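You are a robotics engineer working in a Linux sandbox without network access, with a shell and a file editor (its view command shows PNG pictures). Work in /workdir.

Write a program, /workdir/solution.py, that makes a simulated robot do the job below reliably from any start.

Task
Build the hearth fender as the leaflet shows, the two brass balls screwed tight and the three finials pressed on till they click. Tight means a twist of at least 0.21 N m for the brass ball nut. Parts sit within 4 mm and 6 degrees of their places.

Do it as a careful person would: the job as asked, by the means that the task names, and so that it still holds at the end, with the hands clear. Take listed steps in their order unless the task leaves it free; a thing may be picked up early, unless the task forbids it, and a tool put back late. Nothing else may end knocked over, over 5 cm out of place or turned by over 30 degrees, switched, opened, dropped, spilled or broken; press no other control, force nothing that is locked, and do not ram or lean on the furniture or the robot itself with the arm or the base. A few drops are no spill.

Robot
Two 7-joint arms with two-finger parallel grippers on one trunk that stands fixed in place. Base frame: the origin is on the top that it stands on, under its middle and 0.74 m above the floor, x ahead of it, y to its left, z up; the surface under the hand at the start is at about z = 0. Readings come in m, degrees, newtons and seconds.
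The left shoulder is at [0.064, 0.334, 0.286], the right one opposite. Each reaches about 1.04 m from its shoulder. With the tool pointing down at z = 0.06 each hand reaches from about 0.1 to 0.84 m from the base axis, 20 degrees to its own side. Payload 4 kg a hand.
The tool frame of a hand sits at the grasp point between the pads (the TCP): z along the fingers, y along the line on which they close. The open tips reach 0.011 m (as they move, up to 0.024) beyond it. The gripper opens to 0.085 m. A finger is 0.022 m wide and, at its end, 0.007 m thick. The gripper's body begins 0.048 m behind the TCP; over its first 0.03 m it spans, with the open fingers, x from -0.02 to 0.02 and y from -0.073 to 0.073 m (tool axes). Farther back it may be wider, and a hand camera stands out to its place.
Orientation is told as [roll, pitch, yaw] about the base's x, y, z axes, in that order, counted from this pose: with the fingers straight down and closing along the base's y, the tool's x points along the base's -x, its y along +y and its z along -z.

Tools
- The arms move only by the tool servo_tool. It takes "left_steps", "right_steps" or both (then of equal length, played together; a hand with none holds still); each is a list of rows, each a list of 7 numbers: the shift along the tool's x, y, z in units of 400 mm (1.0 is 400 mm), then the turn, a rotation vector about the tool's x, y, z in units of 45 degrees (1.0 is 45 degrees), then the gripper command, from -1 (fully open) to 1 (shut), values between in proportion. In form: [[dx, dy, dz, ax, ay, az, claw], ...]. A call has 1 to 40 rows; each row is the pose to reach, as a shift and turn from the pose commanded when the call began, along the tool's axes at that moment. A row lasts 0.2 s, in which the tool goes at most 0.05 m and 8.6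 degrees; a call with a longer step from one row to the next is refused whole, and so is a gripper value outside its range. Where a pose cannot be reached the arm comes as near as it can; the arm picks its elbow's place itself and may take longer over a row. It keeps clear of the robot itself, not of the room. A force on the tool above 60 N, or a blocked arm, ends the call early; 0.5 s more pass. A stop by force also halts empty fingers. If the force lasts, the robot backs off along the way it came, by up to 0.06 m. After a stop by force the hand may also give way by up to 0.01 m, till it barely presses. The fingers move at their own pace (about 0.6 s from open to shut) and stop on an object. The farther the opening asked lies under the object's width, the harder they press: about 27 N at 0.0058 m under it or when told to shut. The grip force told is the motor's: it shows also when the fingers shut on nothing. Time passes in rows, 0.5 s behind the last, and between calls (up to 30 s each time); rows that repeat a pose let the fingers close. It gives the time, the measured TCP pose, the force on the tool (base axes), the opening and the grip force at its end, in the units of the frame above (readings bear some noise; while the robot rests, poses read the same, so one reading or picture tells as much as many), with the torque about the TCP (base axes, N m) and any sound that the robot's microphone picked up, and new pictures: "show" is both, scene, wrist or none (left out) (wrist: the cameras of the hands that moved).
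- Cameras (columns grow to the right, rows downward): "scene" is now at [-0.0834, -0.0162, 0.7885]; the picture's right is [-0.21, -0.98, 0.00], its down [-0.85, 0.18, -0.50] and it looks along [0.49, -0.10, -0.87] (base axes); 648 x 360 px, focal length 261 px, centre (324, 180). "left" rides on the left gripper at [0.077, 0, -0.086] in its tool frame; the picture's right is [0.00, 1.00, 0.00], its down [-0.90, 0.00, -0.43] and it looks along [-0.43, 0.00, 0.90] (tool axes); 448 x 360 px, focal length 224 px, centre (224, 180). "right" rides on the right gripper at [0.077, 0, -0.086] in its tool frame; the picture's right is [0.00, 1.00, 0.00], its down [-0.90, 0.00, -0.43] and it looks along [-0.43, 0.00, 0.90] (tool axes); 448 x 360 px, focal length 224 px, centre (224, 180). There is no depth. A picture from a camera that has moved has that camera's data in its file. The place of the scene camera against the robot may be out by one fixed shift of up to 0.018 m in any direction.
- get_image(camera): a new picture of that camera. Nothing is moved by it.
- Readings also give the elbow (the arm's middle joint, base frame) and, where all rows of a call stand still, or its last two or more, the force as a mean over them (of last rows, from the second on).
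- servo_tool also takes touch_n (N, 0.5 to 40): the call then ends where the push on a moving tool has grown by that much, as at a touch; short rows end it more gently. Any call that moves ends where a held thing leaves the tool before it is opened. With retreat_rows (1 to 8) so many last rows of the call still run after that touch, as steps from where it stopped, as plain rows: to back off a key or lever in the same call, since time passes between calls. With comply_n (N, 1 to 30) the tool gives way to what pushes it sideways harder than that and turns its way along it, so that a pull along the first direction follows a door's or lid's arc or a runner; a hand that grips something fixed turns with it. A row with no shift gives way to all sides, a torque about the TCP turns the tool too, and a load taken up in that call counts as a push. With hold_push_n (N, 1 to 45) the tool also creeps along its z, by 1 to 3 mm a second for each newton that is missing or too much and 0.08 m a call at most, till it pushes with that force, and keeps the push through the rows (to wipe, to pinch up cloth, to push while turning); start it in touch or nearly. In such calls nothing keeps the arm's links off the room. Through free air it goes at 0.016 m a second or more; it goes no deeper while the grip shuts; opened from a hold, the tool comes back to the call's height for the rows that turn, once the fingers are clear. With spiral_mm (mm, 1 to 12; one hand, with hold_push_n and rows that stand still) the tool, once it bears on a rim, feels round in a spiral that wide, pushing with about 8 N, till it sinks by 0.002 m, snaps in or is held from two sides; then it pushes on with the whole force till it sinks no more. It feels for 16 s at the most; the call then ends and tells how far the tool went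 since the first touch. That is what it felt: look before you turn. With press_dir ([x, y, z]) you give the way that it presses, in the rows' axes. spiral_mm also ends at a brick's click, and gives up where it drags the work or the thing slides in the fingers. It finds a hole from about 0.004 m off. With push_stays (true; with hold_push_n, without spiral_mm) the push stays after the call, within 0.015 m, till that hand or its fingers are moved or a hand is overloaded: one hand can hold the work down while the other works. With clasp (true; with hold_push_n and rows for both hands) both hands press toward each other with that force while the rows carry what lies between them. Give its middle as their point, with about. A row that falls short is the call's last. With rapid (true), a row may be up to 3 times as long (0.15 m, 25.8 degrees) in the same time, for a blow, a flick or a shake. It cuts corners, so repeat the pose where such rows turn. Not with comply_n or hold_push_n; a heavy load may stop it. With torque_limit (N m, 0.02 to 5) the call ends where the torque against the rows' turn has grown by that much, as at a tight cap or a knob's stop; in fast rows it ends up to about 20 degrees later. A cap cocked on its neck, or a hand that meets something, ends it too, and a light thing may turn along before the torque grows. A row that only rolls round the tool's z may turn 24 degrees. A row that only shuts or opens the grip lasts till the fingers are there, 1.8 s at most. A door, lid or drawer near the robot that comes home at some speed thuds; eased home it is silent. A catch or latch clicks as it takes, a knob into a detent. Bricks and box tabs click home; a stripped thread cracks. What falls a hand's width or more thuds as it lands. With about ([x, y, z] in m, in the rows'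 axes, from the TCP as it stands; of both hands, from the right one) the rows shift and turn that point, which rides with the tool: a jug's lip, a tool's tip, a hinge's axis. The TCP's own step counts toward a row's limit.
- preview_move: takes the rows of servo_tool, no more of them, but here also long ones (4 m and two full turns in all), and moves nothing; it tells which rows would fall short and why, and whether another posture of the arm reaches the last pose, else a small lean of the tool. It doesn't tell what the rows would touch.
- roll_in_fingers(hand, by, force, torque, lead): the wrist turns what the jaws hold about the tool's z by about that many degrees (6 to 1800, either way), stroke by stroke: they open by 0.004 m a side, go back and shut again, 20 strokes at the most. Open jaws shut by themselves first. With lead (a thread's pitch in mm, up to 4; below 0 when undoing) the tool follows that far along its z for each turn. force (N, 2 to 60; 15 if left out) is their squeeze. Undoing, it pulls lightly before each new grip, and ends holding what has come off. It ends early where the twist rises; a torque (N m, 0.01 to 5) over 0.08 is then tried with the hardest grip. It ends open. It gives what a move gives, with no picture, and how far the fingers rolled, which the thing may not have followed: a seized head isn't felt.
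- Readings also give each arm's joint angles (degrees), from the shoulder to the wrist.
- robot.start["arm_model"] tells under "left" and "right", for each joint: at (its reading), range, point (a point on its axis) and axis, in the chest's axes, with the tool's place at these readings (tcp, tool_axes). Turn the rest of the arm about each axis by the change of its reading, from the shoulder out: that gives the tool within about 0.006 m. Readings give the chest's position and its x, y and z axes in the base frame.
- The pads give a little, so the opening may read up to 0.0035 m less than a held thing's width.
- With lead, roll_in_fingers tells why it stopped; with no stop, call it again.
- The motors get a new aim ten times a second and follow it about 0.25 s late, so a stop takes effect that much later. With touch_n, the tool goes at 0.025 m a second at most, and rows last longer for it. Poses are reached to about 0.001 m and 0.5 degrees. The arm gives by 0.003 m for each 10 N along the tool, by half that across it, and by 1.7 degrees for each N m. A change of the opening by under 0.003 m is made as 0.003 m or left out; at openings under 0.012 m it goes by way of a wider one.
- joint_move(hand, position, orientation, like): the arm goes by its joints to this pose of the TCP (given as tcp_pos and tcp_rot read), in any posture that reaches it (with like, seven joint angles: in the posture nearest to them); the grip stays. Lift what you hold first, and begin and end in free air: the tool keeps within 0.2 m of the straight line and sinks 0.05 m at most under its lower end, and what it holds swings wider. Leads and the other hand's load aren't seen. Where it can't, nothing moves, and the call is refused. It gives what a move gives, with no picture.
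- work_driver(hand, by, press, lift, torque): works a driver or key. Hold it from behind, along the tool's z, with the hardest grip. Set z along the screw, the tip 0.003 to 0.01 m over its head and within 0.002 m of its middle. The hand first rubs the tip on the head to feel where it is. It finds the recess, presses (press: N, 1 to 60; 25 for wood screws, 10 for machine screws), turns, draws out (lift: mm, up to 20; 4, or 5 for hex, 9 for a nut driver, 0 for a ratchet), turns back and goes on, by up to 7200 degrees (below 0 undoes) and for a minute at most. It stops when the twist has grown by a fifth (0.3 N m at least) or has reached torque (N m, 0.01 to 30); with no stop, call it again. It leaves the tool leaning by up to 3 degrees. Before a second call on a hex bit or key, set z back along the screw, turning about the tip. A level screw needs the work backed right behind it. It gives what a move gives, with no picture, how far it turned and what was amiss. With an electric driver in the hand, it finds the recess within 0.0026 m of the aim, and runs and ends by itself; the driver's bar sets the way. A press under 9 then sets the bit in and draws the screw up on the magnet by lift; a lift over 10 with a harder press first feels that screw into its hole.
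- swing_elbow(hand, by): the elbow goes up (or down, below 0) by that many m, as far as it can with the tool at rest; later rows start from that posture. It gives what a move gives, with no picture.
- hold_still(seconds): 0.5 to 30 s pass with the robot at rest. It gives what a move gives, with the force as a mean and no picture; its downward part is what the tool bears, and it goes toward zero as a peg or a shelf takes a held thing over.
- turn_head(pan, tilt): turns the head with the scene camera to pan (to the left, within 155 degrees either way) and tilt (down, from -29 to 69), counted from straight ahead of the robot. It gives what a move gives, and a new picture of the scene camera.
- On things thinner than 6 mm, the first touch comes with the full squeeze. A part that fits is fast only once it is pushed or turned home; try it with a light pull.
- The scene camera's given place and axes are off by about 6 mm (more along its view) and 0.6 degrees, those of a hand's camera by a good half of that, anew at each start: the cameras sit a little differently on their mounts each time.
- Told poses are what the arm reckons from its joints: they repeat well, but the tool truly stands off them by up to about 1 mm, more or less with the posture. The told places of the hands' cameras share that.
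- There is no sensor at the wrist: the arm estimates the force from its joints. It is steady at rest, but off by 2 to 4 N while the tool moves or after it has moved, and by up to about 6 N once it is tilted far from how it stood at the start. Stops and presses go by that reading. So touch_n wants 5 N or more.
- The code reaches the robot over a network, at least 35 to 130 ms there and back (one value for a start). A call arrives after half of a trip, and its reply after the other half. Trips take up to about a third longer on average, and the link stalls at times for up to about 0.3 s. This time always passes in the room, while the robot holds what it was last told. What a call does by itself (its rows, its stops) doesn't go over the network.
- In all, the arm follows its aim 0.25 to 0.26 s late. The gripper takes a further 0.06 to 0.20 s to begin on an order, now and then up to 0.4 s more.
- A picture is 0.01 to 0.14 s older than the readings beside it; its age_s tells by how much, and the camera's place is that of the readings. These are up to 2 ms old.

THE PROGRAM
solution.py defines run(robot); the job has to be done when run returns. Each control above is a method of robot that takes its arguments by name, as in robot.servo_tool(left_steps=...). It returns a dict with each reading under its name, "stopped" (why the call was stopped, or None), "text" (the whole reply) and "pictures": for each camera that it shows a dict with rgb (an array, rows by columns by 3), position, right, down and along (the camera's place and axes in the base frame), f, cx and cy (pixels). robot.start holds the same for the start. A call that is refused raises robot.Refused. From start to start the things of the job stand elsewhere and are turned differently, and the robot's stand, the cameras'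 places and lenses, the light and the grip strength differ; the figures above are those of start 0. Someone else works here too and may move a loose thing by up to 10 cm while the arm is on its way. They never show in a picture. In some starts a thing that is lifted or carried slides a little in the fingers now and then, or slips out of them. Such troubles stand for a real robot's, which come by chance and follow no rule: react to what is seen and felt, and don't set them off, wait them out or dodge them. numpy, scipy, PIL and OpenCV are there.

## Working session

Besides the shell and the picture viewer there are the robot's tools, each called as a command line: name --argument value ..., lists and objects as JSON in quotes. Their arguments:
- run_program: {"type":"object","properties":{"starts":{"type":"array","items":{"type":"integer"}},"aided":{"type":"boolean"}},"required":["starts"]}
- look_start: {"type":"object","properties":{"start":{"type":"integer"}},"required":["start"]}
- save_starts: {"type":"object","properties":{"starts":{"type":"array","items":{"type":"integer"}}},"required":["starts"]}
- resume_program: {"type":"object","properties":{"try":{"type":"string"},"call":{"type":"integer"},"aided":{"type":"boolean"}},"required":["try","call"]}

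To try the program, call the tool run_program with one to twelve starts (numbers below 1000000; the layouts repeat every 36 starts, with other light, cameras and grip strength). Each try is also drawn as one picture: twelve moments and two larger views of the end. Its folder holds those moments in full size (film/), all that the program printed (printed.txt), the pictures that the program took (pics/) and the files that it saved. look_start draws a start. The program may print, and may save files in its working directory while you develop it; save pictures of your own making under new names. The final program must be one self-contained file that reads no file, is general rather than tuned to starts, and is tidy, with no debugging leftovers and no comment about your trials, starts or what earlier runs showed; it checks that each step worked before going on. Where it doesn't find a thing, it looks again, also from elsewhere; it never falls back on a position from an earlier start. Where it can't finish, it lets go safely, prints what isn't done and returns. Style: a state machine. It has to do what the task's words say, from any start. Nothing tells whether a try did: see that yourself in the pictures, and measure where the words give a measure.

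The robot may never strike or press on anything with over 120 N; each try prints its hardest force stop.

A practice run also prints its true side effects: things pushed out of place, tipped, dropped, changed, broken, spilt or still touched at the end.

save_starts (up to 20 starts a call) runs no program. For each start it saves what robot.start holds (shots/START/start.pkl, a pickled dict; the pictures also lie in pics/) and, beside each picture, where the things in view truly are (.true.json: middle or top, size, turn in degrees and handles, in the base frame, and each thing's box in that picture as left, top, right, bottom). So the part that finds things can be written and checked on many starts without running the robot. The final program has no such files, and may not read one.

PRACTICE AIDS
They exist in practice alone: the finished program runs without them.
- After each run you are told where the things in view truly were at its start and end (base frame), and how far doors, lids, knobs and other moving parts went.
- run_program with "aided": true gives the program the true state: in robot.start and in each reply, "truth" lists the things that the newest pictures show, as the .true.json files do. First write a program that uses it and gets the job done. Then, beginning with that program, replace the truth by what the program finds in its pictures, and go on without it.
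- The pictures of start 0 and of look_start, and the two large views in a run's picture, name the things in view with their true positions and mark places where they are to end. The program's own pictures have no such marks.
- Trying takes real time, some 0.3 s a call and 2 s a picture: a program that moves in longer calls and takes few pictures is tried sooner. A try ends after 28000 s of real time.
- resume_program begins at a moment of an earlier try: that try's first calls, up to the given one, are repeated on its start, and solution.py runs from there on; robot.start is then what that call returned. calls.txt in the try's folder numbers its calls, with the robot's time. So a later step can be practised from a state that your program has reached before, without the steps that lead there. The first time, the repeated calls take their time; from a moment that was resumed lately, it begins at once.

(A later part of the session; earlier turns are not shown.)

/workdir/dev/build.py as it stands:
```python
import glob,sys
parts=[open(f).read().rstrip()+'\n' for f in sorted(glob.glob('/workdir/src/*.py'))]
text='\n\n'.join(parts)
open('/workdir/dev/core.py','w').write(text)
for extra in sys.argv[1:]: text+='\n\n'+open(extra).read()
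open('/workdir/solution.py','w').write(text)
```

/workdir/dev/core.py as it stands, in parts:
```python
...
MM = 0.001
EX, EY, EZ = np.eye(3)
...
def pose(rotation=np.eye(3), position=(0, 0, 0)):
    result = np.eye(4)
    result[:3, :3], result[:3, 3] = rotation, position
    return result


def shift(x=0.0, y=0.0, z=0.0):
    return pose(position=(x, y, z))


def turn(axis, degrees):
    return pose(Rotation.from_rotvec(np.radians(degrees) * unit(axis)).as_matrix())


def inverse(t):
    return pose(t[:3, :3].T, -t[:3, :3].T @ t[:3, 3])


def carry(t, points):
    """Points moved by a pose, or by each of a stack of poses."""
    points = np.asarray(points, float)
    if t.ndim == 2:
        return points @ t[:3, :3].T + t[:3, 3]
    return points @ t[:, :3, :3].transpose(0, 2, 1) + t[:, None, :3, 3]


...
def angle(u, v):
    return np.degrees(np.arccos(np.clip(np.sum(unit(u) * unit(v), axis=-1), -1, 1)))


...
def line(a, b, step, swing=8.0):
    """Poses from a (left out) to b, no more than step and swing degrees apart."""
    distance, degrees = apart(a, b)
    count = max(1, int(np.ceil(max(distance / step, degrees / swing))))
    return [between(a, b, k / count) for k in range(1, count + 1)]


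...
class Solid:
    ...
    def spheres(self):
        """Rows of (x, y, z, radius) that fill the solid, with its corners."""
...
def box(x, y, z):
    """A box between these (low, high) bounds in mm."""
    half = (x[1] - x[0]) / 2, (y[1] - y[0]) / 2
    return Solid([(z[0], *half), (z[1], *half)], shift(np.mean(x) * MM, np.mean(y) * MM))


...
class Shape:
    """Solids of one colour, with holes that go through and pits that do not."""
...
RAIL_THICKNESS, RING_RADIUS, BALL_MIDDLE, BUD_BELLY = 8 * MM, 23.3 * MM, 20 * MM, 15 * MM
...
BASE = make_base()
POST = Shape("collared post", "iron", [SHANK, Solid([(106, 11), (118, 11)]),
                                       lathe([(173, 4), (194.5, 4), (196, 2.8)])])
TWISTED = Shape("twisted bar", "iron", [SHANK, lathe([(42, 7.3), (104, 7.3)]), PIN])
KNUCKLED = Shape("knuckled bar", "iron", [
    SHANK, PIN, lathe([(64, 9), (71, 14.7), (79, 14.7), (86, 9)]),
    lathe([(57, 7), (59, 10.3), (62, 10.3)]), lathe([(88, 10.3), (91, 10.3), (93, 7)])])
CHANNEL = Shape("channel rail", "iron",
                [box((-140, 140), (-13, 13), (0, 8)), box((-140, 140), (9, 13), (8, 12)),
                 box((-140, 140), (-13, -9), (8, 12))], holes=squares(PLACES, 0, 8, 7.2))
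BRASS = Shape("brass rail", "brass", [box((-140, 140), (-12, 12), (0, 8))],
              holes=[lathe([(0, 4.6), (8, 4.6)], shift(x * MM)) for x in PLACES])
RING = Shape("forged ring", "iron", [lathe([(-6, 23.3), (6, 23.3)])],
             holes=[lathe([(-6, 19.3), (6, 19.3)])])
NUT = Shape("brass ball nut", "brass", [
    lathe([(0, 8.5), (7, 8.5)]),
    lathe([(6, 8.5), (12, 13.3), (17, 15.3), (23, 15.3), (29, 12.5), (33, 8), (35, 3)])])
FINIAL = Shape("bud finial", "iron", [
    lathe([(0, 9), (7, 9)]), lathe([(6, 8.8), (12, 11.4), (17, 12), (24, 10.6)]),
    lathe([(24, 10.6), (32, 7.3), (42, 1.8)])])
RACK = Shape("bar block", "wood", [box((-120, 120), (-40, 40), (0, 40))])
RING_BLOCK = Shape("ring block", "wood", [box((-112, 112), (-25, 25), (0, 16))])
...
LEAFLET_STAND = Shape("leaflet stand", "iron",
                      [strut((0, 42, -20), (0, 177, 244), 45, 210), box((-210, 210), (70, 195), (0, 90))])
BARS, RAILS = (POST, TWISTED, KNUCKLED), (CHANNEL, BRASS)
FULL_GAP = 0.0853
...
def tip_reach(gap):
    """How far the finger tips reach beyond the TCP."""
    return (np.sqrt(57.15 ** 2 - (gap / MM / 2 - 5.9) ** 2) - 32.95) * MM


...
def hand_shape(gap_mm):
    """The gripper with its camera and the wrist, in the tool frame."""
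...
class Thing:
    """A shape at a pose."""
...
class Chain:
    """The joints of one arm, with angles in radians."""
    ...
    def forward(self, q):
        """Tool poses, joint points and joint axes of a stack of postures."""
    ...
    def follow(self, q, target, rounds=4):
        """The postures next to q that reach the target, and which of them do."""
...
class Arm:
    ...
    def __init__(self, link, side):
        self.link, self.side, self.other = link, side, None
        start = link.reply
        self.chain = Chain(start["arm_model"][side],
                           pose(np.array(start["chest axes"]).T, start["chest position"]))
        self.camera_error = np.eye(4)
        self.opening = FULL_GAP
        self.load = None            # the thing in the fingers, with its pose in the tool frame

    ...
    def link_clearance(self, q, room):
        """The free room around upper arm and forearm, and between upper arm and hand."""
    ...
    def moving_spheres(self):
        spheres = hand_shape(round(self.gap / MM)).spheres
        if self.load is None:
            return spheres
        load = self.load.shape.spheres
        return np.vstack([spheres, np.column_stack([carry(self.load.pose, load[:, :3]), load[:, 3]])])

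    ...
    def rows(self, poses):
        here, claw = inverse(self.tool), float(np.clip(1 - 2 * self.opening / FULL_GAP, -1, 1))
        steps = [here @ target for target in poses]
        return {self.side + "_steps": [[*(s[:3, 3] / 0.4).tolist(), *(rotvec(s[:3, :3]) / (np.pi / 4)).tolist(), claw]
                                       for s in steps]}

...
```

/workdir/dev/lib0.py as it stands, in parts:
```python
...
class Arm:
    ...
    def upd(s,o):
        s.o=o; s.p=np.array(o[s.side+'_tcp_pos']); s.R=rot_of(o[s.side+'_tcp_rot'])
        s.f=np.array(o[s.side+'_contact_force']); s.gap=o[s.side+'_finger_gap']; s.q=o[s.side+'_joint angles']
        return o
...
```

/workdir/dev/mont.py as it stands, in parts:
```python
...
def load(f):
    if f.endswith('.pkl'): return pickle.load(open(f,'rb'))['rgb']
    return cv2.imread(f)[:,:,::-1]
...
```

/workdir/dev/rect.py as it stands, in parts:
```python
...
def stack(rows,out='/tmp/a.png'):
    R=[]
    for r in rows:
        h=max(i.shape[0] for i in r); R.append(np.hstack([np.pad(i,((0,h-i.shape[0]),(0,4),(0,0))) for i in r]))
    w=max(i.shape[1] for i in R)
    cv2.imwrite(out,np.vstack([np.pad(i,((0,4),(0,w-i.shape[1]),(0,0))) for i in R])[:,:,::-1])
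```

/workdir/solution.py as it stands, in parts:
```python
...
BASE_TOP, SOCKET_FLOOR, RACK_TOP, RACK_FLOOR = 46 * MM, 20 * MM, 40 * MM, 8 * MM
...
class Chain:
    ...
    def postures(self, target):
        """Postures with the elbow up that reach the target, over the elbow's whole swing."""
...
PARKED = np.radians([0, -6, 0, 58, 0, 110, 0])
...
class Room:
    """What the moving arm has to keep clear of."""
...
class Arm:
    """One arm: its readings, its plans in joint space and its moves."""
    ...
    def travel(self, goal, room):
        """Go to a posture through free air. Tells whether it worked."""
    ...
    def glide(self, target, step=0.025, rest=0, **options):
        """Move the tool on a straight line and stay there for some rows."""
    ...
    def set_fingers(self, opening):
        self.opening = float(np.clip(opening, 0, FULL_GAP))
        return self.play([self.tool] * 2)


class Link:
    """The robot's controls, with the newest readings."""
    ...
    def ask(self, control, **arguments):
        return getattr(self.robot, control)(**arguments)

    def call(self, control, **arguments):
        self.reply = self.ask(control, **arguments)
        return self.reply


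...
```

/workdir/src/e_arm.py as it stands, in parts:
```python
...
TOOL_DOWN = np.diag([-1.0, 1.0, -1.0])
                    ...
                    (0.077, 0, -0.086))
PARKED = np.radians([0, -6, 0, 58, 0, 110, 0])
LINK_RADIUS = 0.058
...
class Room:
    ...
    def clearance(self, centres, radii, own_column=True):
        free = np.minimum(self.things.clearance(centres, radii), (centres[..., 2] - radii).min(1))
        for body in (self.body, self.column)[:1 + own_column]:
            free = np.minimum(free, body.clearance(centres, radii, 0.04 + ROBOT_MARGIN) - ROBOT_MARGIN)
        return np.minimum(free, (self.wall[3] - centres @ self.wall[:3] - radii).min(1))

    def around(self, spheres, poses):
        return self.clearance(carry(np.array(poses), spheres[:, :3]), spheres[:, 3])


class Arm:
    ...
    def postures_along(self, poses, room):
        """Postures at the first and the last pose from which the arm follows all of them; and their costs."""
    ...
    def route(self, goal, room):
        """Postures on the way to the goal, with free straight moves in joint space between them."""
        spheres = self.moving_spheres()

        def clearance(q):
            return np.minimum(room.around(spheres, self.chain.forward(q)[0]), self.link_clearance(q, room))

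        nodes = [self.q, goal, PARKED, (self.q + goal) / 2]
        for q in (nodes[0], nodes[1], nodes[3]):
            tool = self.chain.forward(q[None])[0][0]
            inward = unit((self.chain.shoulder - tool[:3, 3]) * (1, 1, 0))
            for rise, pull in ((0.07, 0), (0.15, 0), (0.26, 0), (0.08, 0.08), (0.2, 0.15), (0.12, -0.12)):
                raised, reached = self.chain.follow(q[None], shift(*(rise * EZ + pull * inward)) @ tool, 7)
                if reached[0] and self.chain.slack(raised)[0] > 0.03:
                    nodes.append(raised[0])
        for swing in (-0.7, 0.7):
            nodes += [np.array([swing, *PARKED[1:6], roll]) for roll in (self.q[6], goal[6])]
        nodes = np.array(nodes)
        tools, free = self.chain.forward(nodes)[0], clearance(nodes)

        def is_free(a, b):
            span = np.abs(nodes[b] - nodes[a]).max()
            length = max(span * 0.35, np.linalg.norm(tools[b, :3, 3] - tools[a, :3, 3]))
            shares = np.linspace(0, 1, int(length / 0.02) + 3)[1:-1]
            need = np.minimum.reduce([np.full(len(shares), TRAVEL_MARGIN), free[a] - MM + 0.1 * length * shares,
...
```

View /tmp/a.png

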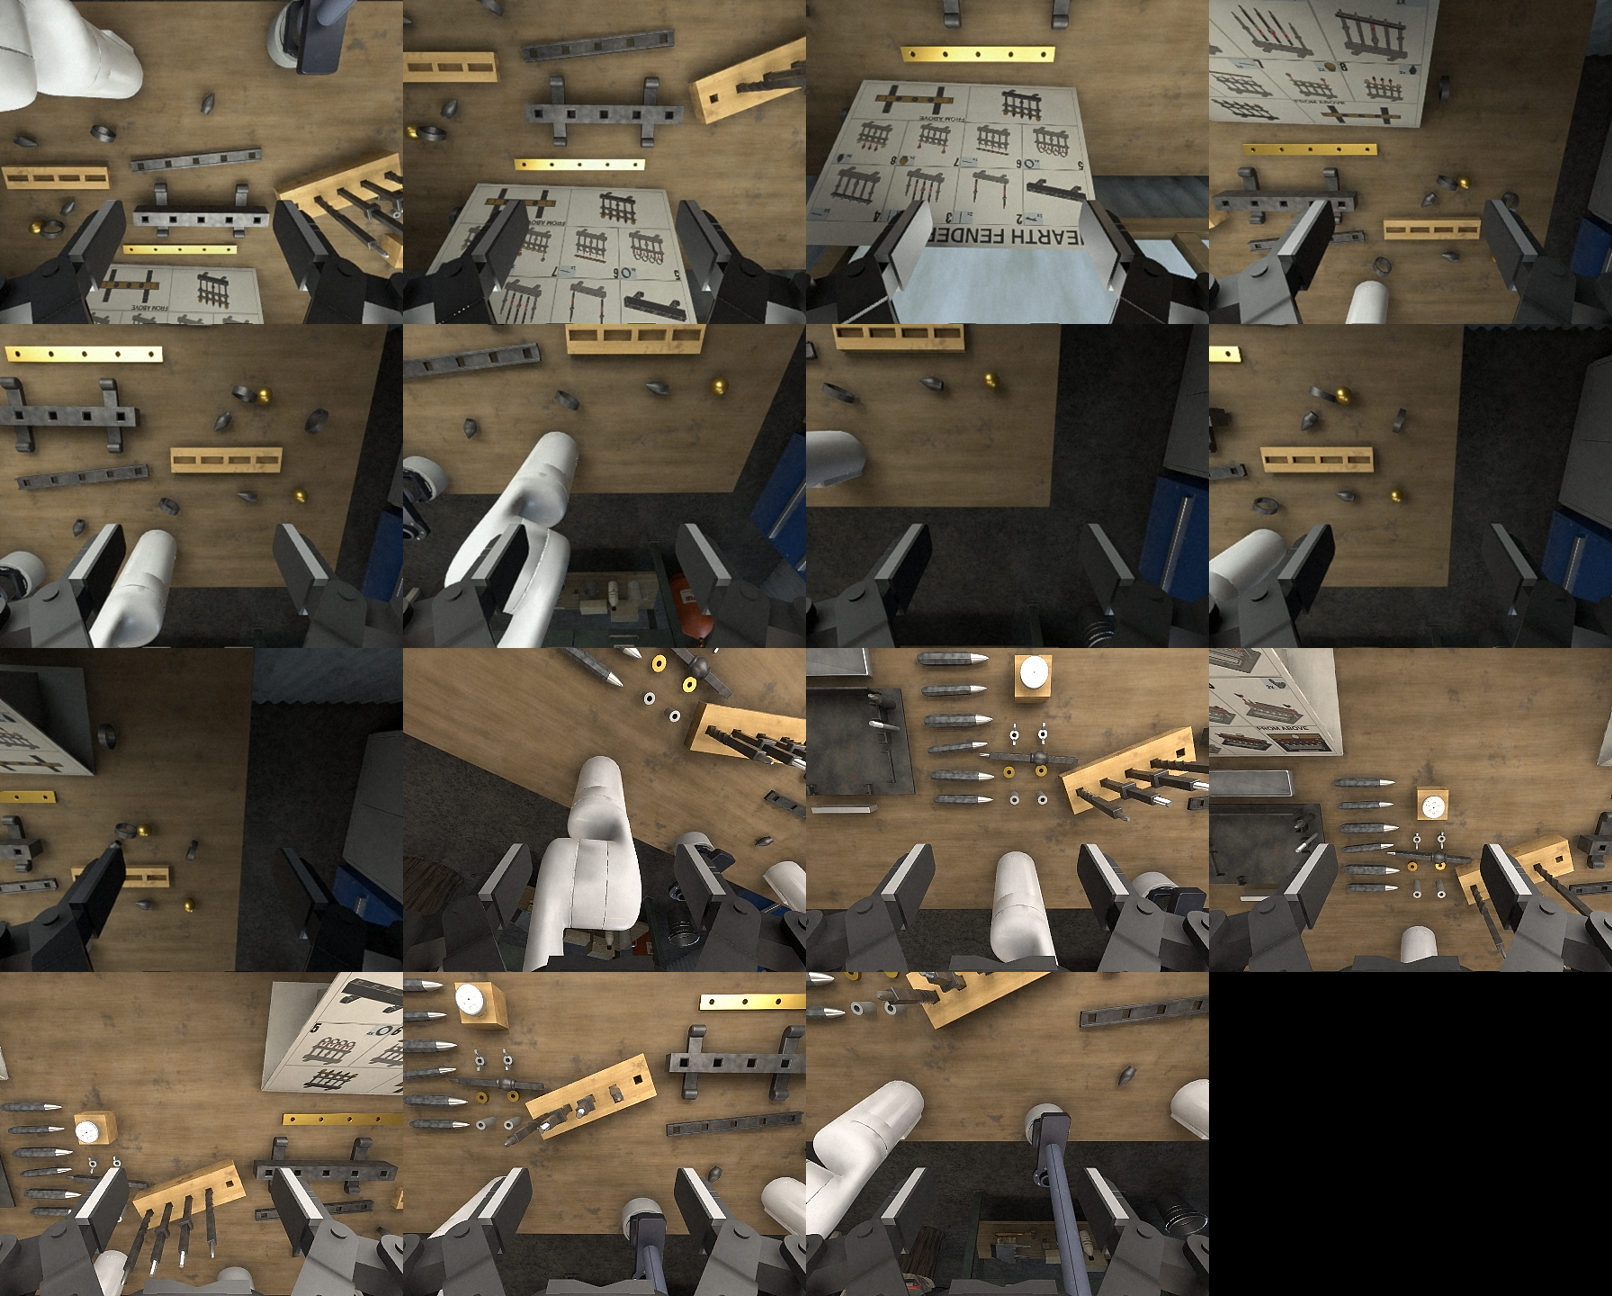

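```bash
cd /workdir && cat > src/f_plans.py <<'EOF'
# ----------------------------------------------------------------------------- plans

APPROACH, TIP_ROOM, HAND_ROOM = 0.07, 1.5 * MM, 3 * MM
FROM_ABOVE = pose(TOOL_DOWN)


def twins(shape):
    """The turns that leave a part looking the same."""
    if shape in RAILS:
        turns = [np.eye(4), turn(EZ, 180)]
        return turns + [t @ shift(z=RAIL_THICKNESS) @ turn(EX, 180) for t in turns if shape is BRASS]
    turns = [turn(EZ, a) for a in range(0, 360, 90 if shape in BARS else 15)]
    return turns + [t @ turn(EX, 180) for t in turns if shape is RING]


def holds(shape):
    """Ways to hold a part: (point between the pads with the tool's axes, width, depth in the fingers, cost)."""
    leans = (0, 15, -15, 25, -25, 35, -35, 45, -45, 55, -55, 65, -65)
    if shape in BARS:
        spots = [(160, 19, 0), (166, 12, 0.2), (140, 14, 0.3), (112, 11, 0.5), (45, 11, 2)]
        spots = [s for s in spots if shape is KNUCKLED or s[0] > 130 or shape is (POST if s[0] < 50 else TWISTED)]
        return [(shift(z=z * MM) @ turn(EY, lean) @ FROM_ABOVE, 12 * MM, depth * MM, cost)
                for z, depth, cost in spots for lean in (*leans, 75, -75, 90, -90, 110, -110)]
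    if shape in RAILS:
        width = 26 * MM if shape is CHANNEL else 24 * MM
        return [(shift(x * MM, 0, 4 * MM) @ turn(EY, lean) @ FROM_ABOVE, width, 3 * MM, abs(x) / 30 + abs(lean) / 20)
                for x in (0, 15, -15, 30, -30) for lean in leans[:7]]
    if shape is RING:
        by_faces = [(turn(EX, 90) @ shift(z=RING_RADIUS) @ FROM_ABOVE, 12 * MM, depth * MM, cost)
                    for depth, cost in ((24, 0), (14, 0.4))]
        return by_faces + [(turn(EY, lean) @ FROM_ABOVE, 2 * RING_RADIUS, 8 * MM, 1) for lean in leans]
    height, width = (BALL_MIDDLE, 31 * MM) if shape is NUT else (BUD_BELLY, 24 * MM)
    return [(shift(z=height) @ turn(EY, lean) @ FROM_ABOVE, width, 10 * MM, 0)
            for lean in (*leans, 75, -75, 90, -90, 115, -115, 135, -135)]


def lean_of(tool):
    return angle(tool[..., :3, 2], -EZ)


def spread(spheres, at):
    return np.column_stack([carry(at, spheres[:, :3]), spheres[:, 3]])


class Grip:
    """The tool's pose in the frame of a part, for the pose in which the part lies now."""

    def __init__(self, part, frame, width, depth, cost):
        self.frame, self.width, self.depth, self.cost = frame, width, depth, cost
        self.fit(part.pose)

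    def fit(self, at):
        """Raise the tool where the finger tips would meet the bench."""
        tip = tip_reach(self.width)
        tool = at @ self.frame @ shift(z=self.depth - tip)
        corners = itertools.product((-11 * MM, 11 * MM), (-self.width / 2 - 14 * MM, self.width / 2 + 14 * MM), [tip])
        self.raised = max(0.0, TIP_ROOM - carry(tool, list(corners))[:, 2].min())
        self.tool = inverse(at) @ shift(z=self.raised) @ tool
        self.bite = self.depth + self.raised * tool[2, 2]


class Reach:
    """A straight stretch of an arm between free air and a grip, with the fingers' opening."""

    def __init__(self, arm, poses, opening, cost):
        self.arm, self.poses, self.opening, self.cost = arm, poses, opening, cost
        self.postures = None

    def solve(self, room):
        """Find the postures at its beginning, the best first. Tells whether there are any."""
        if self.postures is None:
            way = [p for a, b in zip(self.poses, self.poses[1:]) for p in line(a, b, 0.08)]
            first, _, cost = self.arm.postures_along(self.poses[:1] + way, room)
            cost = cost + 0.15 * np.abs(first - self.arm.q).max(1, initial=0)
            self.postures = first[np.argsort(cost)]
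            self.strain = cost.min(initial=np.inf)
        return len(self.postures) > 0


def hand_room(room, tool, width, plays):
    """The first of these plays of the fingers with which the hand comes freely to the tool pose, and its cost."""
    way = [tool @ shift(z=-back) for back in (0, 0.012, 0.028, 0.048, APPROACH)]
    best = None
    for k, play in enumerate(plays):
        opening = min(FULL_GAP, width + play)
        free = room.around(hand_shape(round(opening / MM)).spheres, way).min()
        cost = 0.3 * k + max(0, 1 - free / (8 * MM))
        if free > HAND_ROOM and (best is None or cost < best[1]):
            best = opening, cost
        if free > 4 * MM or free < -12 * MM:
            break
    return best
EOF
python3 - <<'EOF'
import re
p='/workdir/src/e_arm.py'
s=open(p).read()
s=s.replace("free = np.minimum(self.things.clearance(centres, radii), (centres[..., 2] - radii).min(1))",
"free = np.minimum(self.things.clearance(centres, radii), (centres[..., 2] - radii).min(1) + 5 * MM)")
open(p,'w').write(s)
EOF
cat > dev/truth.py <<'EOF'
from core import *
SH={s.name:s for s in (BASE,POST,TWISTED,KNUCKLED,CHANNEL,BRASS,RING,NUT,FINIAL,RACK,RING_BLOCK)}
def thing_of(t):
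    n=t['name']; c=np.array(t['centre'],float); yaw=t['yaw']; tilt=t['tilt']
    if n=='fender leaflet':
        p=shift(c[0],c[1],0)@turn(EZ,yaw)@shift(y=-0.0965); return Thing(LEAFLET_STAND,p)
    if n not in SH:
        s=np.array(t['size'])/2/MM
        return Thing(Shape(n,None,[box((-s[0],s[0]),(-s[1],s[1]),(-s[2],s[2]))]),shift(*c)@turn(EZ,yaw))
    sh=SH[n]; R=turn(EZ,yaw)
    if sh is RING: R=R@turn(EX,90) if t['foot_top_z'][1]>0.03 else R
    elif sh is FINIAL and tilt>30: R=turn(EZ,yaw+180)@turn(EY,tilt)
    elif sh in BARS and tilt>30: R=turn(EZ,yaw-90)@turn(EY,tilt)
    return Thing(sh,shift(*c)@R@shift(*-sh.middle))
EOF
python3 -c "
import json,glob
for f in sorted(glob.glob('/workdir/shots/0/*/*.true.json')+glob.glob('/workdir/shots/0/*.true.json')):
    d=json.load(open(f)); print(f, type(d), (list(d.keys()) if isinstance(d,dict) else len(d)))
"
python3 -c "
import pickle
d=pickle.load(open('/workdir/runs/008_start0/data.pkl','rb'))
for t in d['truth'][19:]: print(t['name'],t['centre'],t['size'],t['yaw'])
"
```

```text
/workdir/shots/0/pics/000_left.true.json <class 'dict'> ['time_s', 'things']
/workdir/shots/0/pics/000_right.true.json <class 'dict'> ['time_s', 'things']
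/workdir/shots/0/pics/000_scene.true.json <class 'dict'> ['time_s', 'things']
```

```bash
cd /workdir && cat > dev/mech.py <<'EOF'
import sys; sys.path.insert(0,'/workdir/dev')
import pickle
def thing_of(t):
    SH={s.name:s for s in (BASE,POST,TWISTED,KNUCKLED,CHANNEL,BRASS,RING,NUT,FINIAL,RACK,RING_BLOCK)}
    n=t['name']; c=np.array(t['centre'],float); yaw=t['yaw']; tilt=t['tilt']
    if n=='fender leaflet':
        p=shift(c[0],c[1],0)@turn(EZ,yaw)@shift(y=-0.0965); return Thing(LEAFLET_STAND,p)
    sh=SH[n]; R=turn(EZ,yaw)
    if sh is RING: R=R@turn(EX,90) if t['foot_top_z'][1]>0.03 else R
    elif sh is FINIAL and tilt>30: R=turn(EZ,yaw+180)@turn(EY,tilt)
    elif sh in BARS and tilt>30: R=turn(EZ,yaw-90)@turn(EY,tilt)
    return Thing(sh,shift(*c)@R@shift(*-sh.middle))
def say(tag,a):
    r=a.link.reply; s=a.side
    print(tag,'t',r['time'],'p',np.round(r[s+'_tcp_pos'],4),np.round(r[s+'_tcp_rot'],1),'F',r[s+'_contact_force'],'M',r[s+'_moment'],'gap',r[s+'_finger_gap'],r[s+'_grasp_force'],'|',r['stopped'],'|',extra(r),flush=True)
def extra(r):
    return ' / '.join(l for l in r['text'].split('\n') if not l.startswith(('left_','right_','time','chest','head')))[:400]
class Mech:
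    def __init__(s,robot):
        s.link=Link(robot); s.L,s.R=Arm(s.link,'left'),Arm(s.link,'right'); s.L.other,s.R.other=s.R,s.L
        d=pickle.load(open('/workdir/runs/008_start0/data.pkl','rb'))
        s.things=[thing_of(t) for t in d['truth']]
        s.things.append(Thing(RACK,shift(0.290,0.118,0)@turn(EZ,-68)))
        s.base=s.things[0]; s.wall=np.append(EX,0.8); s.n=0
    def of(s,sh): return [t for t in s.things if t.shape is sh]
    def room(s,a,*but): return Room(a,[t for t in s.things if t not in but],s.wall)
    def snap(s,a,tag):
        o=s.link.ask('get_image',camera=a.side); s.n+=1
        pickle.dump(dict(pic=o['pictures'][a.side],reply={k:v for k,v in s.link.reply.items() if k not in('pictures','truth')},truth=o.get('truth'),side=a.side,tag=tag),open(f'{s.n:02d}_{tag}.pkl','wb'))
        return o.get('truth')
    def park(s,a): print('park',a.travel(PARKED,s.room(a)))
    def plan(s,a,part,goal,lift,drop,ok=lambda f,g:True):
        room=s.room(a,part); c=[]
        for frame,w,d,cost in holds(part.shape):
            for tw in twins(part.shape):
                tool=part.pose@tw@frame
                if lean_of(tool)>66 or abs(tool[2,1])>0.12: continue
                g=Grip(part,tw@frame,w,d,cost)
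                if g.bite<2.5*MM or not ok(frame,g): continue
                for t2 in twins(part.shape):
                    at=goal@t2@g.tool
                    if lean_of(at)>70 or abs(at[2,1])>0.1: continue
                    c.append((cost+(lean_of(tool)/50)**2+(lean_of(at)/40)**2,len(c),g,goal@t2))
        c.sort(key=lambda x:x[:2]); picks={}; best=None
        for cost,_,g,P in c:
            if best and cost>best[0]-0.8: break
            if g not in picks:
                tool=part.pose@g.tool; h=hand_room(room,tool,g.width,(0.024,0.012,0.007)); picks[g]=None
                if h:
                    r=Reach(a,[tool@shift(z=-APPROACH),tool,shift(z=lift)@tool],*h)
                    if r.solve(room): picks[g]=r
            if not picks[g]: continue
            tool=P@g.tool; h=hand_room(room,tool,g.width,(0.016,0.008))
            if not h: continue
            r=Reach(a,[shift(z=drop)@tool,tool,tool@shift(z=-APPROACH)],*h)
            if not r.solve(room): continue
            tot=cost+r.cost+r.strain+picks[g].cost+picks[g].strain
            if not best or tot<best[0]: best=tot,g,P,picks[g],r
        print('plan',part.shape.name,best and (round(best[0],2),lean_of(part.pose@best[1].tool).round(),lean_of(best[2]@best[1].tool).round(),best[1].tool[:3,3].round(4),best[1].bite,best[3].opening,best[4].opening))
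        return best[1:]
    def pick(s,a,part,g,r):
        a.set_fingers(r.opening)
        assert a.travel(r.postures[0],s.room(a))
        a.glide(r.poses[0],rest=1); s.snap(a,'pre')
        a.glide(r.poses[1],step=0.015,rest=2); say('at',a)
        a.set_fingers(0); say('shut',a)
        a.glide(r.poses[2],step=0.015,rest=2); say('lifted',a)
        s.things.remove(part); a.load=Thing(part.shape,inverse(g.tool)); s.snap(a,'held')
    def over(s,a,r):
        assert a.travel(r.postures[0],s.room(a))
        a.glide(r.poses[0],rest=1); say('over',a); s.snap(a,'over')
    def leave(s,a,part,P,r):
        a.set_fingers(r.opening); say('open',a); a.load=None
        a.glide(a.tool@shift(z=-APPROACH),step=0.015); say('back',a)
        part.pose=P; s.things.append(part)
        for t in s.snap(a,'left') or []:
            if t['name']==part.shape.name or t['name']=='fender base': print('   ',t)
    def slot(s,x,z): return s.base.pose@shift(x*MM,0,z)
    def bar(s,a,part,x,ok=lambda f,g:True):
        g,P,r1,r2=s.plan(a,part,s.slot(x,SOCKET_FLOOR),0.06,0.05,ok)
        s.pick(a,part,g,r1); s.over(a,r2)
        a.glide(shift(z=-0.015)@r2.poses[1],step=0.003,touch_n=8); say('touch',a)
        print('  foot z',(a.tool@a.load.pose)[2,3])
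        a.play([a.tool]*3,hold_push_n=12,press_dir=(-a.tool[2,:3]).tolist()); say('push',a)
        print('  foot z',(a.tool@a.load.pose)[2,3])
        s.leave(a,part,P,r2)
def run(robot):
    m=Mech(robot); L,R=m.L,m.R
    m.park(R); m.link.call('turn_head',pan=-20,tilt=58)
    p=m.of(POST); t=m.of(TWISTED)
    m.bar(L,p[1],120); m.bar(L,p[0],-120)
    m.bar(L,t[1],60); m.bar(L,t[0],-60)
    m.bar(L,m.of(KNUCKLED)[0],0)
    m.park(L)
EOF
python3 dev/build.py dev/mech.py && python3 -c "
import solution"
```

```text
(no output)
```

run_program --starts '[0]' --aided true

```text
start 0: the program crashed; ended at 25 s after 10 calls; force stops 0; side effects: fender bar is still touched; picture: runs/010_start0/film.png
truly, at the start (base frame, m): fender base middle [0.354, -0.172, 0.023], turned -91.0 degrees; collared post middle [0.272, 0.162, 0.106], turned -68.0 degrees; twisted bar middle [0.254, 0.207, 0.106], turned -68.0 degrees; knuckled bar middle [0.319, 0.31, 0.013], turned -32.0 degrees; twisted bar middle [0.308, 0.073, 0.106], turned -68.0 degrees; collared post middle [0.29, 0.118, 0.106], turned -68.0 degrees; channel rail middle [0.233, -0.183, 0.006], turned -84.0 degrees; brass rail middle [0.461, -0.224, 0.004], turned -90.0 degrees; forged ring middle [0.173, -0.366, 0.023], turned -121.0 degrees; forged ring middle [0.345, -0.652, 0.023], turned -22.0 degrees; forged ring middle [0.58, -0.498, 0.023], turned -2.0 degrees; forged ring middle [0.392, -0.513, 0.023], turned -112.0 degrees; bud finial middle [0.115, -0.156, 0.012], turned -26.0 degrees; bud finial middle [0.343, -0.474, 0.012], turned -44.0 degrees; brass ball nut middle [0.391, -0.551, 0.018], turned -96.0 degrees; ring block middle [0.27, -0.485, 0.008], turned -90.0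 degrees
truly, at the end (base frame, m): fender base middle [0.354, -0.172, 0.023], turned -91.0 degrees; collared post middle [0.272, 0.162, 0.106], turned -68.0 degrees; twisted bar middle [0.254, 0.207, 0.106], turned -68.0 degrees; knuckled bar middle [0.319, 0.31, 0.013], turned -32.0 degrees; twisted bar middle [0.308, 0.073, 0.106], turned -68.0 degrees; collared post middle [0.29, 0.118, 0.165], turned -68.0 degrees; channel rail middle [0.233, -0.183, 0.006], turned -84.0 degrees; brass rail middle [0.461, -0.224, 0.004], turned -90.0 degrees; forged ring middle [0.173, -0.366, 0.023], turned -121.0 degrees; forged ring middle [0.345, -0.652, 0.023], turned -22.0 degrees; forged ring middle [0.58, -0.498, 0.023], turned -2.0 degrees; forged ring middle [0.392, -0.513, 0.023], turned -112.0 degrees; brass ball nut middle [0.195, -0.644, 0.018], turned 106.0 degrees; bud finial middle [0.115, -0.156, 0.012], turned -26.0 degrees; bud finial middle [0.343, -0.474, 0.012], turned -44.0 degrees; bud finial middle [0.192, -0.531, 0.012], turned -104.0 degrees
park True
plan collared post (np.float64(1.65), np.float64(15.0), np.float64(15.0), array([0.0013, 0.    , 0.165 ]), np.float64(0.019), 0.036000000000000004, 0.028)
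at t 22.1 p [0.2905 0.1168 0.1737] [-1.000e-01 -1.510e+01  1.118e+02] F [-0.7, -0.2, 0.2] M [0.0, -0.11, 0.05] gap 0.0364 0.1 | None | left joints allow a turn about the tool's z of: [230.0, -280.0]
shut t 23.4 p [0.2905 0.1167 0.1737] [  0.  -15.  111.8] F [-0.7, -0.1, 0.4] M [-0.05, -0.07, 0.05] gap 0.012 26.8 | None | left joints allow a turn about the tool's z of: [230.0, -280.0]
lifted t 25.1 p [0.2909 0.1167 0.233 ] [  0.  -15.  112.3] F [-1.0, -0.5, -2.1] M [0.14, -0.09, -0.05] gap 0.012 26.4 | None | left joints allow a turn about the tool's z of: [220.0, -270.0]
Traceback (most recent call last):
  File "solution.py", line 777, in run
    m.bar(L,p[1],120); m.bar(L,p[0],-120)
    ~~~~~^^^^^^^^^^^^
  File "solution.py", line 767, in bar
    s.pick(a,part,g,r1); s.over(a,r2)
                         ~~~~~~^^^^^^
  File "solution.py", line 756, in over
    assert a.travel(r.postures[0],s.room(a))
           ~~~~~~~~^^^^^^^^^^^^^^^^^^^^^^^^^
AssertionError
```

```bash
cd /workdir && cut -c1-330 runs/010_start0/calls.txt; ls runs/010_start0 runs/010_start0/pics
```

```text
1 8.1 s joint_move
2 9.2 s turn_head
3 12.1 s servo_tool
4 19.1 s joint_move
5 20.0 s servo_tool
6 20.1 s get_image
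7 22.1 s servo_tool
8 23.4 s servo_tool
9 25.1 s servo_tool
10 25.2 s get_image
runs/010_start0:
01_pre.pkl
02_held.pkl
calls.txt
film
film.png
pics
printed.txt
solution.py

runs/010_start0/pics:
000_left.json
000_left.png
000_right.json
000_right.png
000_scene.json
000_scene.png
003_scene.json
003_scene.png
008_left.json
008_left.png
013_left.json
013_left.png
```

```bash
cd /workdir && cat > dev/fake.py <<'EOF'
"""Kinematic stand-in for the robot, for testing planners offline."""
import pickle,numpy as np
import core
from core import *
class Fake:
    class Refused(Exception): pass
    def __init__(s,n):
        s.start=pickle.load(open(f'/workdir/shots/{n%36}/start.pkl','rb')); s.state=dict(s.start); s.state['stopped']=None; s.state['text']=''
        ch=pose(np.array(s.start["chest axes"]).T, s.start["chest position"])
        s.ch={k:Chain(s.start['arm_model'][k],ch) for k in('left','right')}; s.calls=0
    def put(s,side,q):
        t=s.ch[side].forward(q[None])[0][0]; s.state=dict(s.state)
        s.state[side+'_joint angles']=np.degrees(q).tolist(); s.state[side+'_tcp_pos']=t[:3,3].tolist()
        s.state[side+'_tcp_rot']=Rotation.from_matrix(t[:3,:3]@TOOL_DOWN).as_euler('xyz',degrees=True).tolist()
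    def joint_move(s,hand,position,orientation,like):
        q=np.radians(like); s.state['time']+=1+np.abs(np.degrees(q)-s.state[hand+'_joint angles']).max()/30; s.put(hand,q); s.calls+=1; return s.state
    def servo_tool(s,left_steps=None,right_steps=None,**k):
        for side,rows in(('left',left_steps),('right',right_steps)):
            if not rows: continue
            q=np.radians(s.state[side+'_joint angles'])[None]; t0=s.ch[side].forward(q)[0][0]
            for r in rows:
                t=t0@pose(Rotation.from_rotvec(np.array(r[3:6])*np.pi/4).as_matrix(),np.array(r[:3])*0.4)
                q,ok=s.ch[side].follow(q,t)
            s.put(side,q[0]); s.state[side+'_finger_gap']=max(0.012,(1-rows[-1][6])/2*FULL_GAP); s.state['time']+=0.5+0.2*len(rows)
        s.calls+=1; return s.state
    def turn_head(s,**k): return s.state
    def preview_move(s,**k): return dict(text='every row is in reach')
    def get_image(s,camera): return dict(pictures={camera:None})
EOF
mkdir -p /tmp/w && cd /tmp/w && cat > t.py <<'EOF'
import sys; sys.path[:0]=['/workdir/dev','/workdir']
import solution as S, fake, numpy as np
r=fake.Fake(0)
orig=S.Arm.route
def route(self,goal,room):
    w=orig(self,goal,room)
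    if w is None:
        sp=self.moving_spheres(); q=np.array([self.q,goal]); print(np.degrees(q).round(), room.around(sp,self.chain.forward(q)[0]), self.link_clearance(q,room))
    return w
S.Arm.route=route
S.say=lambda *a:None
S.run(r)
EOF
python3 t.py 2>&1 | tail -12
```

```text
    S.run(r)
    ~~~~~^^^
  File "/workdir/solution.py", line 777, in run
    m.bar(L,p[1],120); m.bar(L,p[0],-120)
    ~~~~~^^^^^^^^^^^^
  File "/workdir/solution.py", line 767, in bar
    s.pick(a,part,g,r1); s.over(a,r2)
                         ~~~~~~^^^^^^
  File "/workdir/solution.py", line 756, in over
    assert a.travel(r.postures[0],s.room(a))
           ~~~~~~~~^^^^^^^^^^^^^^^^^^^^^^^^^
AssertionError
```

```bash
cd /tmp/w && cat >> t.py <<'EOF'
EOF
python3 t.py 2>&1 | head -12
```

```text
park True
plan collared post (np.float64(1.65), np.float64(15.0), np.float64(15.0), array([0.0013, 0.    , 0.165 ]), np.float64(0.019), 0.036000000000000004, 0.028)
[[ 48.  16.   0. 104.   5.  74.  18.]
 [ 71.  54.  -0.  35.  14.  85. 109.]] [0.028 0.024] [0.04       0.02078564]
Traceback (most recent call last):
  File "/tmp/w/t.py", line 12, in <module>
    S.run(r)
    ~~~~~^^^
  File "/workdir/solution.py", line 777, in run
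    m.bar(L,p[1],120); m.bar(L,p[0],-120)
    ~~~~~^^^^^^^^^^^^
  File "/workdir/solution.py", line 767, in bar
```

```bash
cd /workdir && python3 - <<'EOF'
p='/workdir/src/e_arm.py'
s=open(p).read()
s=s.replace("PARKED = np.radians([0, -6, 0, 58, 0, 110, 0])","PARKED, HOVERING = np.radians([[0, -20, 0, 60, 0, 60, 0], [0, -6, 0, 58, 0, 110, 0]])")
s=s.replace("nodes = [self.q, goal, PARKED, (self.q + goal) / 2]","nodes = [self.q, goal, HOVERING, (self.q + goal) / 2]")
s=s.replace("*PARKED[1:6]","*HOVERING[1:6]")
open(p,'w').write(s)
p='/workdir/dev/mech.py'
s=open(p).read()
s=s.replace("m.park(R); m.link.call('turn_head',pan=-20,tilt=58)","m.park(R)\n    for pan in(-70,0,70): m.link.call('turn_head',pan=pan,tilt=-10)\n    m.link.call('turn_head',pan=-20,tilt=58)")
open(p,'w').write(s)
EOF
python3 dev/build.py dev/mech.py; cd /tmp/w; time python3 t.py 2>&1 | head -22
```

```text
park True
plan collared post (np.float64(1.17), np.float64(15.0), np.float64(15.0), array([0.0013, 0.    , 0.165 ]), np.float64(0.019), 0.036000000000000004, 0.028)
  foot z 0.0049999996518231005
  foot z 0.004999999651822434
plan collared post (np.float64(0.66), np.float64(0.0), np.float64(0.0), array([0.    , 0.    , 0.1652]), np.float64(0.019), 0.036000000000000004, 0.028)
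  foot z 0.004999999999932669
  foot z 0.004999999999932669
plan twisted bar (np.float64(0.68), np.float64(0.0), np.float64(0.0), array([0.    , 0.    , 0.1652]), np.float64(0.019), 0.036000000000000004, 0.028)
  foot z 0.004999999999929339
  foot z 0.004999999999929117
plan twisted bar (np.float64(0.93), np.float64(0.0), np.float64(0.0), array([0.    , 0.    , 0.1652]), np.float64(0.019), 0.036000000000000004, 0.028)
  foot z 0.004999999999931781
  foot z 0.004999999999931781
plan knuckled bar None
Traceback (most recent call last):
  File "/tmp/w/t.py", line 12, in <module>
    S.run(r)
    ~~~~~^^^
  File "/workdir/solution.py", line 781, in run
    m.bar(L,m.of(KNUCKLED)[0],0)
    ~~~~~^^^^^^^^^^^^^^^^^^^^^^^
  File "/workdir/solution.py", line 766, in bar
real	0m2.943s
user	0m3.013s
sys	0m0.048s
```

```bash
cd /workdir && python3 - <<'EOF'
p='/workdir/dev/mech.py'
s=open(p).read()
s=s.replace("""    m.bar(L,t[1],60); m.bar(L,t[0],-60)
    m.bar(L,m.of(KNUCKLED)[0],0)
""","""    m.bar(L,m.of(KNUCKLED)[0],0)
    m.bar(L,t[1],60); m.bar(L,t[0],-60)
""")
open(p,'w').write(s)
EOF
python3 dev/build.py dev/mech.py; cd /tmp/w; time python3 t.py 2>&1 | grep -v foot | head -22
```

```text
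park True
plan collared post (np.float64(1.17), np.float64(15.0), np.float64(15.0), array([0.0013, 0.    , 0.165 ]), np.float64(0.019), 0.036000000000000004, 0.028)
plan collared post (np.float64(0.66), np.float64(0.0), np.float64(0.0), array([0.    , 0.    , 0.1652]), np.float64(0.019), 0.036000000000000004, 0.028)
plan knuckled bar None
Traceback (most recent call last):
  File "/tmp/w/t.py", line 12, in <module>
    S.run(r)
    ~~~~~^^^
  File "/workdir/solution.py", line 780, in run
    m.bar(L,m.of(KNUCKLED)[0],0)
    ~~~~~^^^^^^^^^^^^^^^^^^^^^^^
  File "/workdir/solution.py", line 766, in bar
    g,P,r1,r2=s.plan(a,part,s.slot(x,SOCKET_FLOOR),0.06,0.05,ok)
              ~~~~~~^^^^^^^^^^^^^^^^^^^^^^^^^^^^^^^^^^^^^^^^^^^^
  File "/workdir/solution.py", line 746, in plan
    return best[1:]
           ~~~~^^^^
TypeError: 'NoneType' object is not subscriptable
real	0m1.316s
user	0m1.458s
sys	0m0.050s
```

```bash
cd /workdir && cat > dev/draw.py <<'EOF'
import cv2,numpy as np
from core import *
def proj(pic,P):
    d=P-np.array(pic['position']); z=d@np.array(pic['along'])
    return np.stack([pic['cx']+pic['f']*(d@np.array(pic['right']))/z-0.5,pic['cy']+pic['f']*(d@np.array(pic['down']))/z-0.5],-1)
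def ortho(pic,c,half,z,res):
    n=int(2*half/res); g=(np.arange(n)-n/2+.5)*res
    X,Y=np.meshgrid(c[0]-g,c[1]-g,indexing='ij'); uv=proj(pic,np.stack([X,Y,np.full_like(X,z)],-1)).astype(np.float32)
    im=cv2.remap(pic['rgb'],uv[...,0],uv[...,1],cv2.INTER_CUBIC)
    return (255*(im/255.)**0.7).astype(np.uint8)
EOF
cd dev && python3 -c "
from draw import *
import pickle
d=pickle.load(open('../runs/008_start0/data.pkl','rb'))
ims=[ortho(d['shots'][k]['pic'],(0.319,0.31),0.125,0.013,0.0005) for k in (12,15)]
for im in ims:
    for k in range(0,500,50): im[k,::4]=255; im[::4,k]=255
cv2.imwrite('/tmp/a.png',np.hstack(ims)[:,:,::-1])
"
```

```text
(no output)
```

View /tmp/a.png

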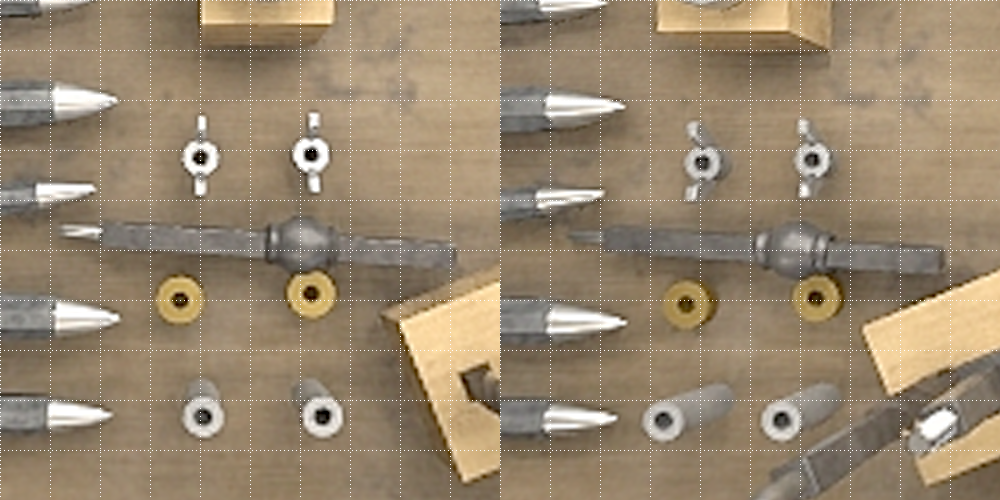

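```bash
cd /workdir && sed -i 's/elif sh in BARS and tilt>30: R=turn(EZ,yaw-90)@turn(EY,tilt)/elif sh in BARS and tilt>30: R=turn(EZ,86.2)@turn(EY,tilt)/' dev/mech.py && python3 dev/build.py dev/mech.py; cd /tmp/w; time python3 t.py 2>&1 | grep -v foot | head -22
```

```text
park True
plan collared post (np.float64(1.17), np.float64(15.0), np.float64(15.0), array([0.0013, 0.    , 0.165 ]), np.float64(0.019), 0.036000000000000004, 0.028)
plan collared post (np.float64(0.66), np.float64(0.0), np.float64(0.0), array([0.    , 0.    , 0.1652]), np.float64(0.019), 0.036000000000000004, 0.028)
plan knuckled bar (np.float64(4.01), np.float64(60.0), np.float64(35.0), array([-0.0158,  0.    ,  0.1631]), np.float64(0.0125568211896951), 0.036000000000000004, 0.028)
plan twisted bar (np.float64(0.67), np.float64(0.0), np.float64(0.0), array([0.    , 0.    , 0.1652]), np.float64(0.019), 0.036000000000000004, 0.028)
plan twisted bar (np.float64(0.93), np.float64(0.0), np.float64(0.0), array([0.    , 0.    , 0.1652]), np.float64(0.019), 0.036000000000000004, 0.028)
park True
real	0m3.570s
user	0m3.718s
sys	0m0.044s
```

run_program --starts '[0]' --aided true

```text
start 0: the program ran to its end; ended at 176 s after 97 calls; force stops 0; side effects: none; picture: runs/011_start0/film.png
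truly, at the start (base frame, m): fender base middle [0.354, -0.172, 0.023], turned -91.0 degrees; collared post middle [0.272, 0.162, 0.106], turned -68.0 degrees; twisted bar middle [0.254, 0.207, 0.106], turned -68.0 degrees; knuckled bar middle [0.319, 0.31, 0.013], turned -32.0 degrees; twisted bar middle [0.308, 0.073, 0.106], turned -68.0 degrees; collared post middle [0.29, 0.118, 0.106], turned -68.0 degrees; channel rail middle [0.233, -0.183, 0.006], turned -84.0 degrees; brass rail middle [0.461, -0.224, 0.004], turned -90.0 degrees; forged ring middle [0.173, -0.366, 0.023], turned -121.0 degrees; forged ring middle [0.345, -0.652, 0.023], turned -22.0 degrees; forged ring middle [0.58, -0.498, 0.023], turned -2.0 degrees; forged ring middle [0.392, -0.513, 0.023], turned -112.0 degrees; bud finial middle [0.115, -0.156, 0.012], turned -26.0 degrees; bud finial middle [0.343, -0.474, 0.012], turned -44.0 degrees; brass ball nut middle [0.391, -0.551, 0.018], turned -96.0 degrees; ring block middle [0.27, -0.485, 0.008], turned -90.0 degrees
truly, at the end (base frame, m): fender base middle [0.354, -0.172, 0.023], turned -91.0 degrees; collared post middle [0.355, -0.052, 0.114], turned -91.0 degrees; twisted bar middle [0.355, -0.112, 0.114], turned -91.0 degrees; knuckled bar middle [0.422, -0.171, 0.035], turned -1.0 degrees; twisted bar middle [0.353, -0.232, 0.114], turned -1.0 degrees; collared post middle [0.353, -0.291, 0.114], turned 179.0 degrees; channel rail middle [0.233, -0.183, 0.006], turned -84.0 degrees; brass rail middle [0.461, -0.224, 0.004], turned -90.0 degrees; forged ring middle [0.173, -0.366, 0.023], turned -121.0 degrees; forged ring middle [0.345, -0.652, 0.023], turned -22.0 degrees; forged ring middle [0.58, -0.498, 0.023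], turned -2.0 degrees; forged ring middle [0.392, -0.513, 0.023], turned -112.0 degrees; bud finial middle [0.115, -0.156, 0.012], turned -26.0 degrees; bud finial middle [0.343, -0.474, 0.012], turned -44.0 degrees; brass ball nut middle [0.391, -0.551, 0.018], turned -96.0 degrees
plan twisted bar (np.float64(0.92), np.float64(0.0), np.float64(0.0), array([0.    , 0.    , 0.1652]), np.float64(0.019), 0.036000000000000004, 0.028)
at t 153.6 p [0.2535 0.2066 0.173 ] [  0.    0.  111.8] F [-1.1, -0.7, 0.4] M [0.21, -0.06, 0.03] gap 0.0364 0.1 | None | left joints allow a turn about the tool's z of: [140.0, -210.0]
shut t 154.7 p [0.2535 0.2066 0.1731] [0.000e+00 1.000e-01 1.118e+02] F [-0.9, -0.6, 1.1] M [0.18, -0.06, 0.03] gap 0.012 26.9 | None | left joints allow a turn about the tool's z of: [140.0, -210.0]
lifted t 156.4 p [0.2545 0.2066 0.2324] [  0.   -0.5 112.3] F [-1.6, -0.3, -2.1] M [0.05, -0.19, -0.01] gap 0.012 26.5 | None | left joints allow a turn about the tool's z of: [140.0, -210.0]
over t 163.2 p [ 0.3552 -0.112   0.2351] [-0.1 -0.1 89.1] F [-0.6, -1.3, -1.8] M [0.14, -0.01, 0.09] gap 0.012 26.8 | None | left joints allow a turn about the tool's z of: [180.0, -250.0]
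touch t 168.2 p [ 0.3548 -0.1127  0.1809] [ 0.2  0.3 89.1] F [-0.1, -1.3, -1.9] M [0.22, 0.06, 0.04] gap 0.012 26.6 | stopped in row 22 (left hand): the force on the tool changed by as much as was asked; the commanded pose now lies on the row's line, as far along as the tool got | left joints allow a turn about the tool's z of: [180.0, -250.0] / stopped in row 22 (left hand): the force on the tool changed by as much as was asked; the commanded pose now lies on the row's line, as far along as the tool got
  foot z 0.015703358449260463
push t 169.4 p [ 0.3551 -0.1134  0.1807] [-0.1  0.6 89.1] F [-0.8, 0.1, 10.4] M [0.26, 0.11, 0.0] gap 0.012 26.6 | None | left joints allow a turn about the tool's z of: [180.0, -250.0]
  foot z 0.015509397105146705
open t 171.0 p [ 0.355  -0.1132  0.181 ] [-0.1  0.6 89.1] F [-0.5, -0.7, -0.9] M [0.21, -0.01, 0.02] gap 0.0276 0.0 | None | left joints allow a turn about the tool's z of: [180.0, -250.0]
back t 172.6 p [ 0.3538 -0.1124  0.2431] [ 0.1  0.1 89. ] F [-0.6, -1.5, 1.0] M [0.37, -0.08, 0.1] gap 0.0276 0.0 | None | left joints allow a turn about the tool's z of: [180.0, -250.0]
    {'name': 'fender base', 'centre': [0.354, -0.172, 0.023], 'size': [0.29, 0.138, 0.046], 'yaw': -91.0, 'tilt': 0, 'foot_top_z': [0.0, 0.046]}
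    {'name': 'twisted bar', 'centre': [0.355, -0.112, 0.114], 'size': [0.015, 0.015, 0.197], 'yaw': -91.0, 'tilt': 0, 'foot_top_z': [0.016, 0.213]}
    {'name': 'twisted bar', 'centre': [0.353, -0.232, 0.114], 'size': [0.015, 0.015, 0.197], 'yaw': -1.0, 'tilt': 0, 'foot_top_z': [0.016, 0.213]}
park True
```

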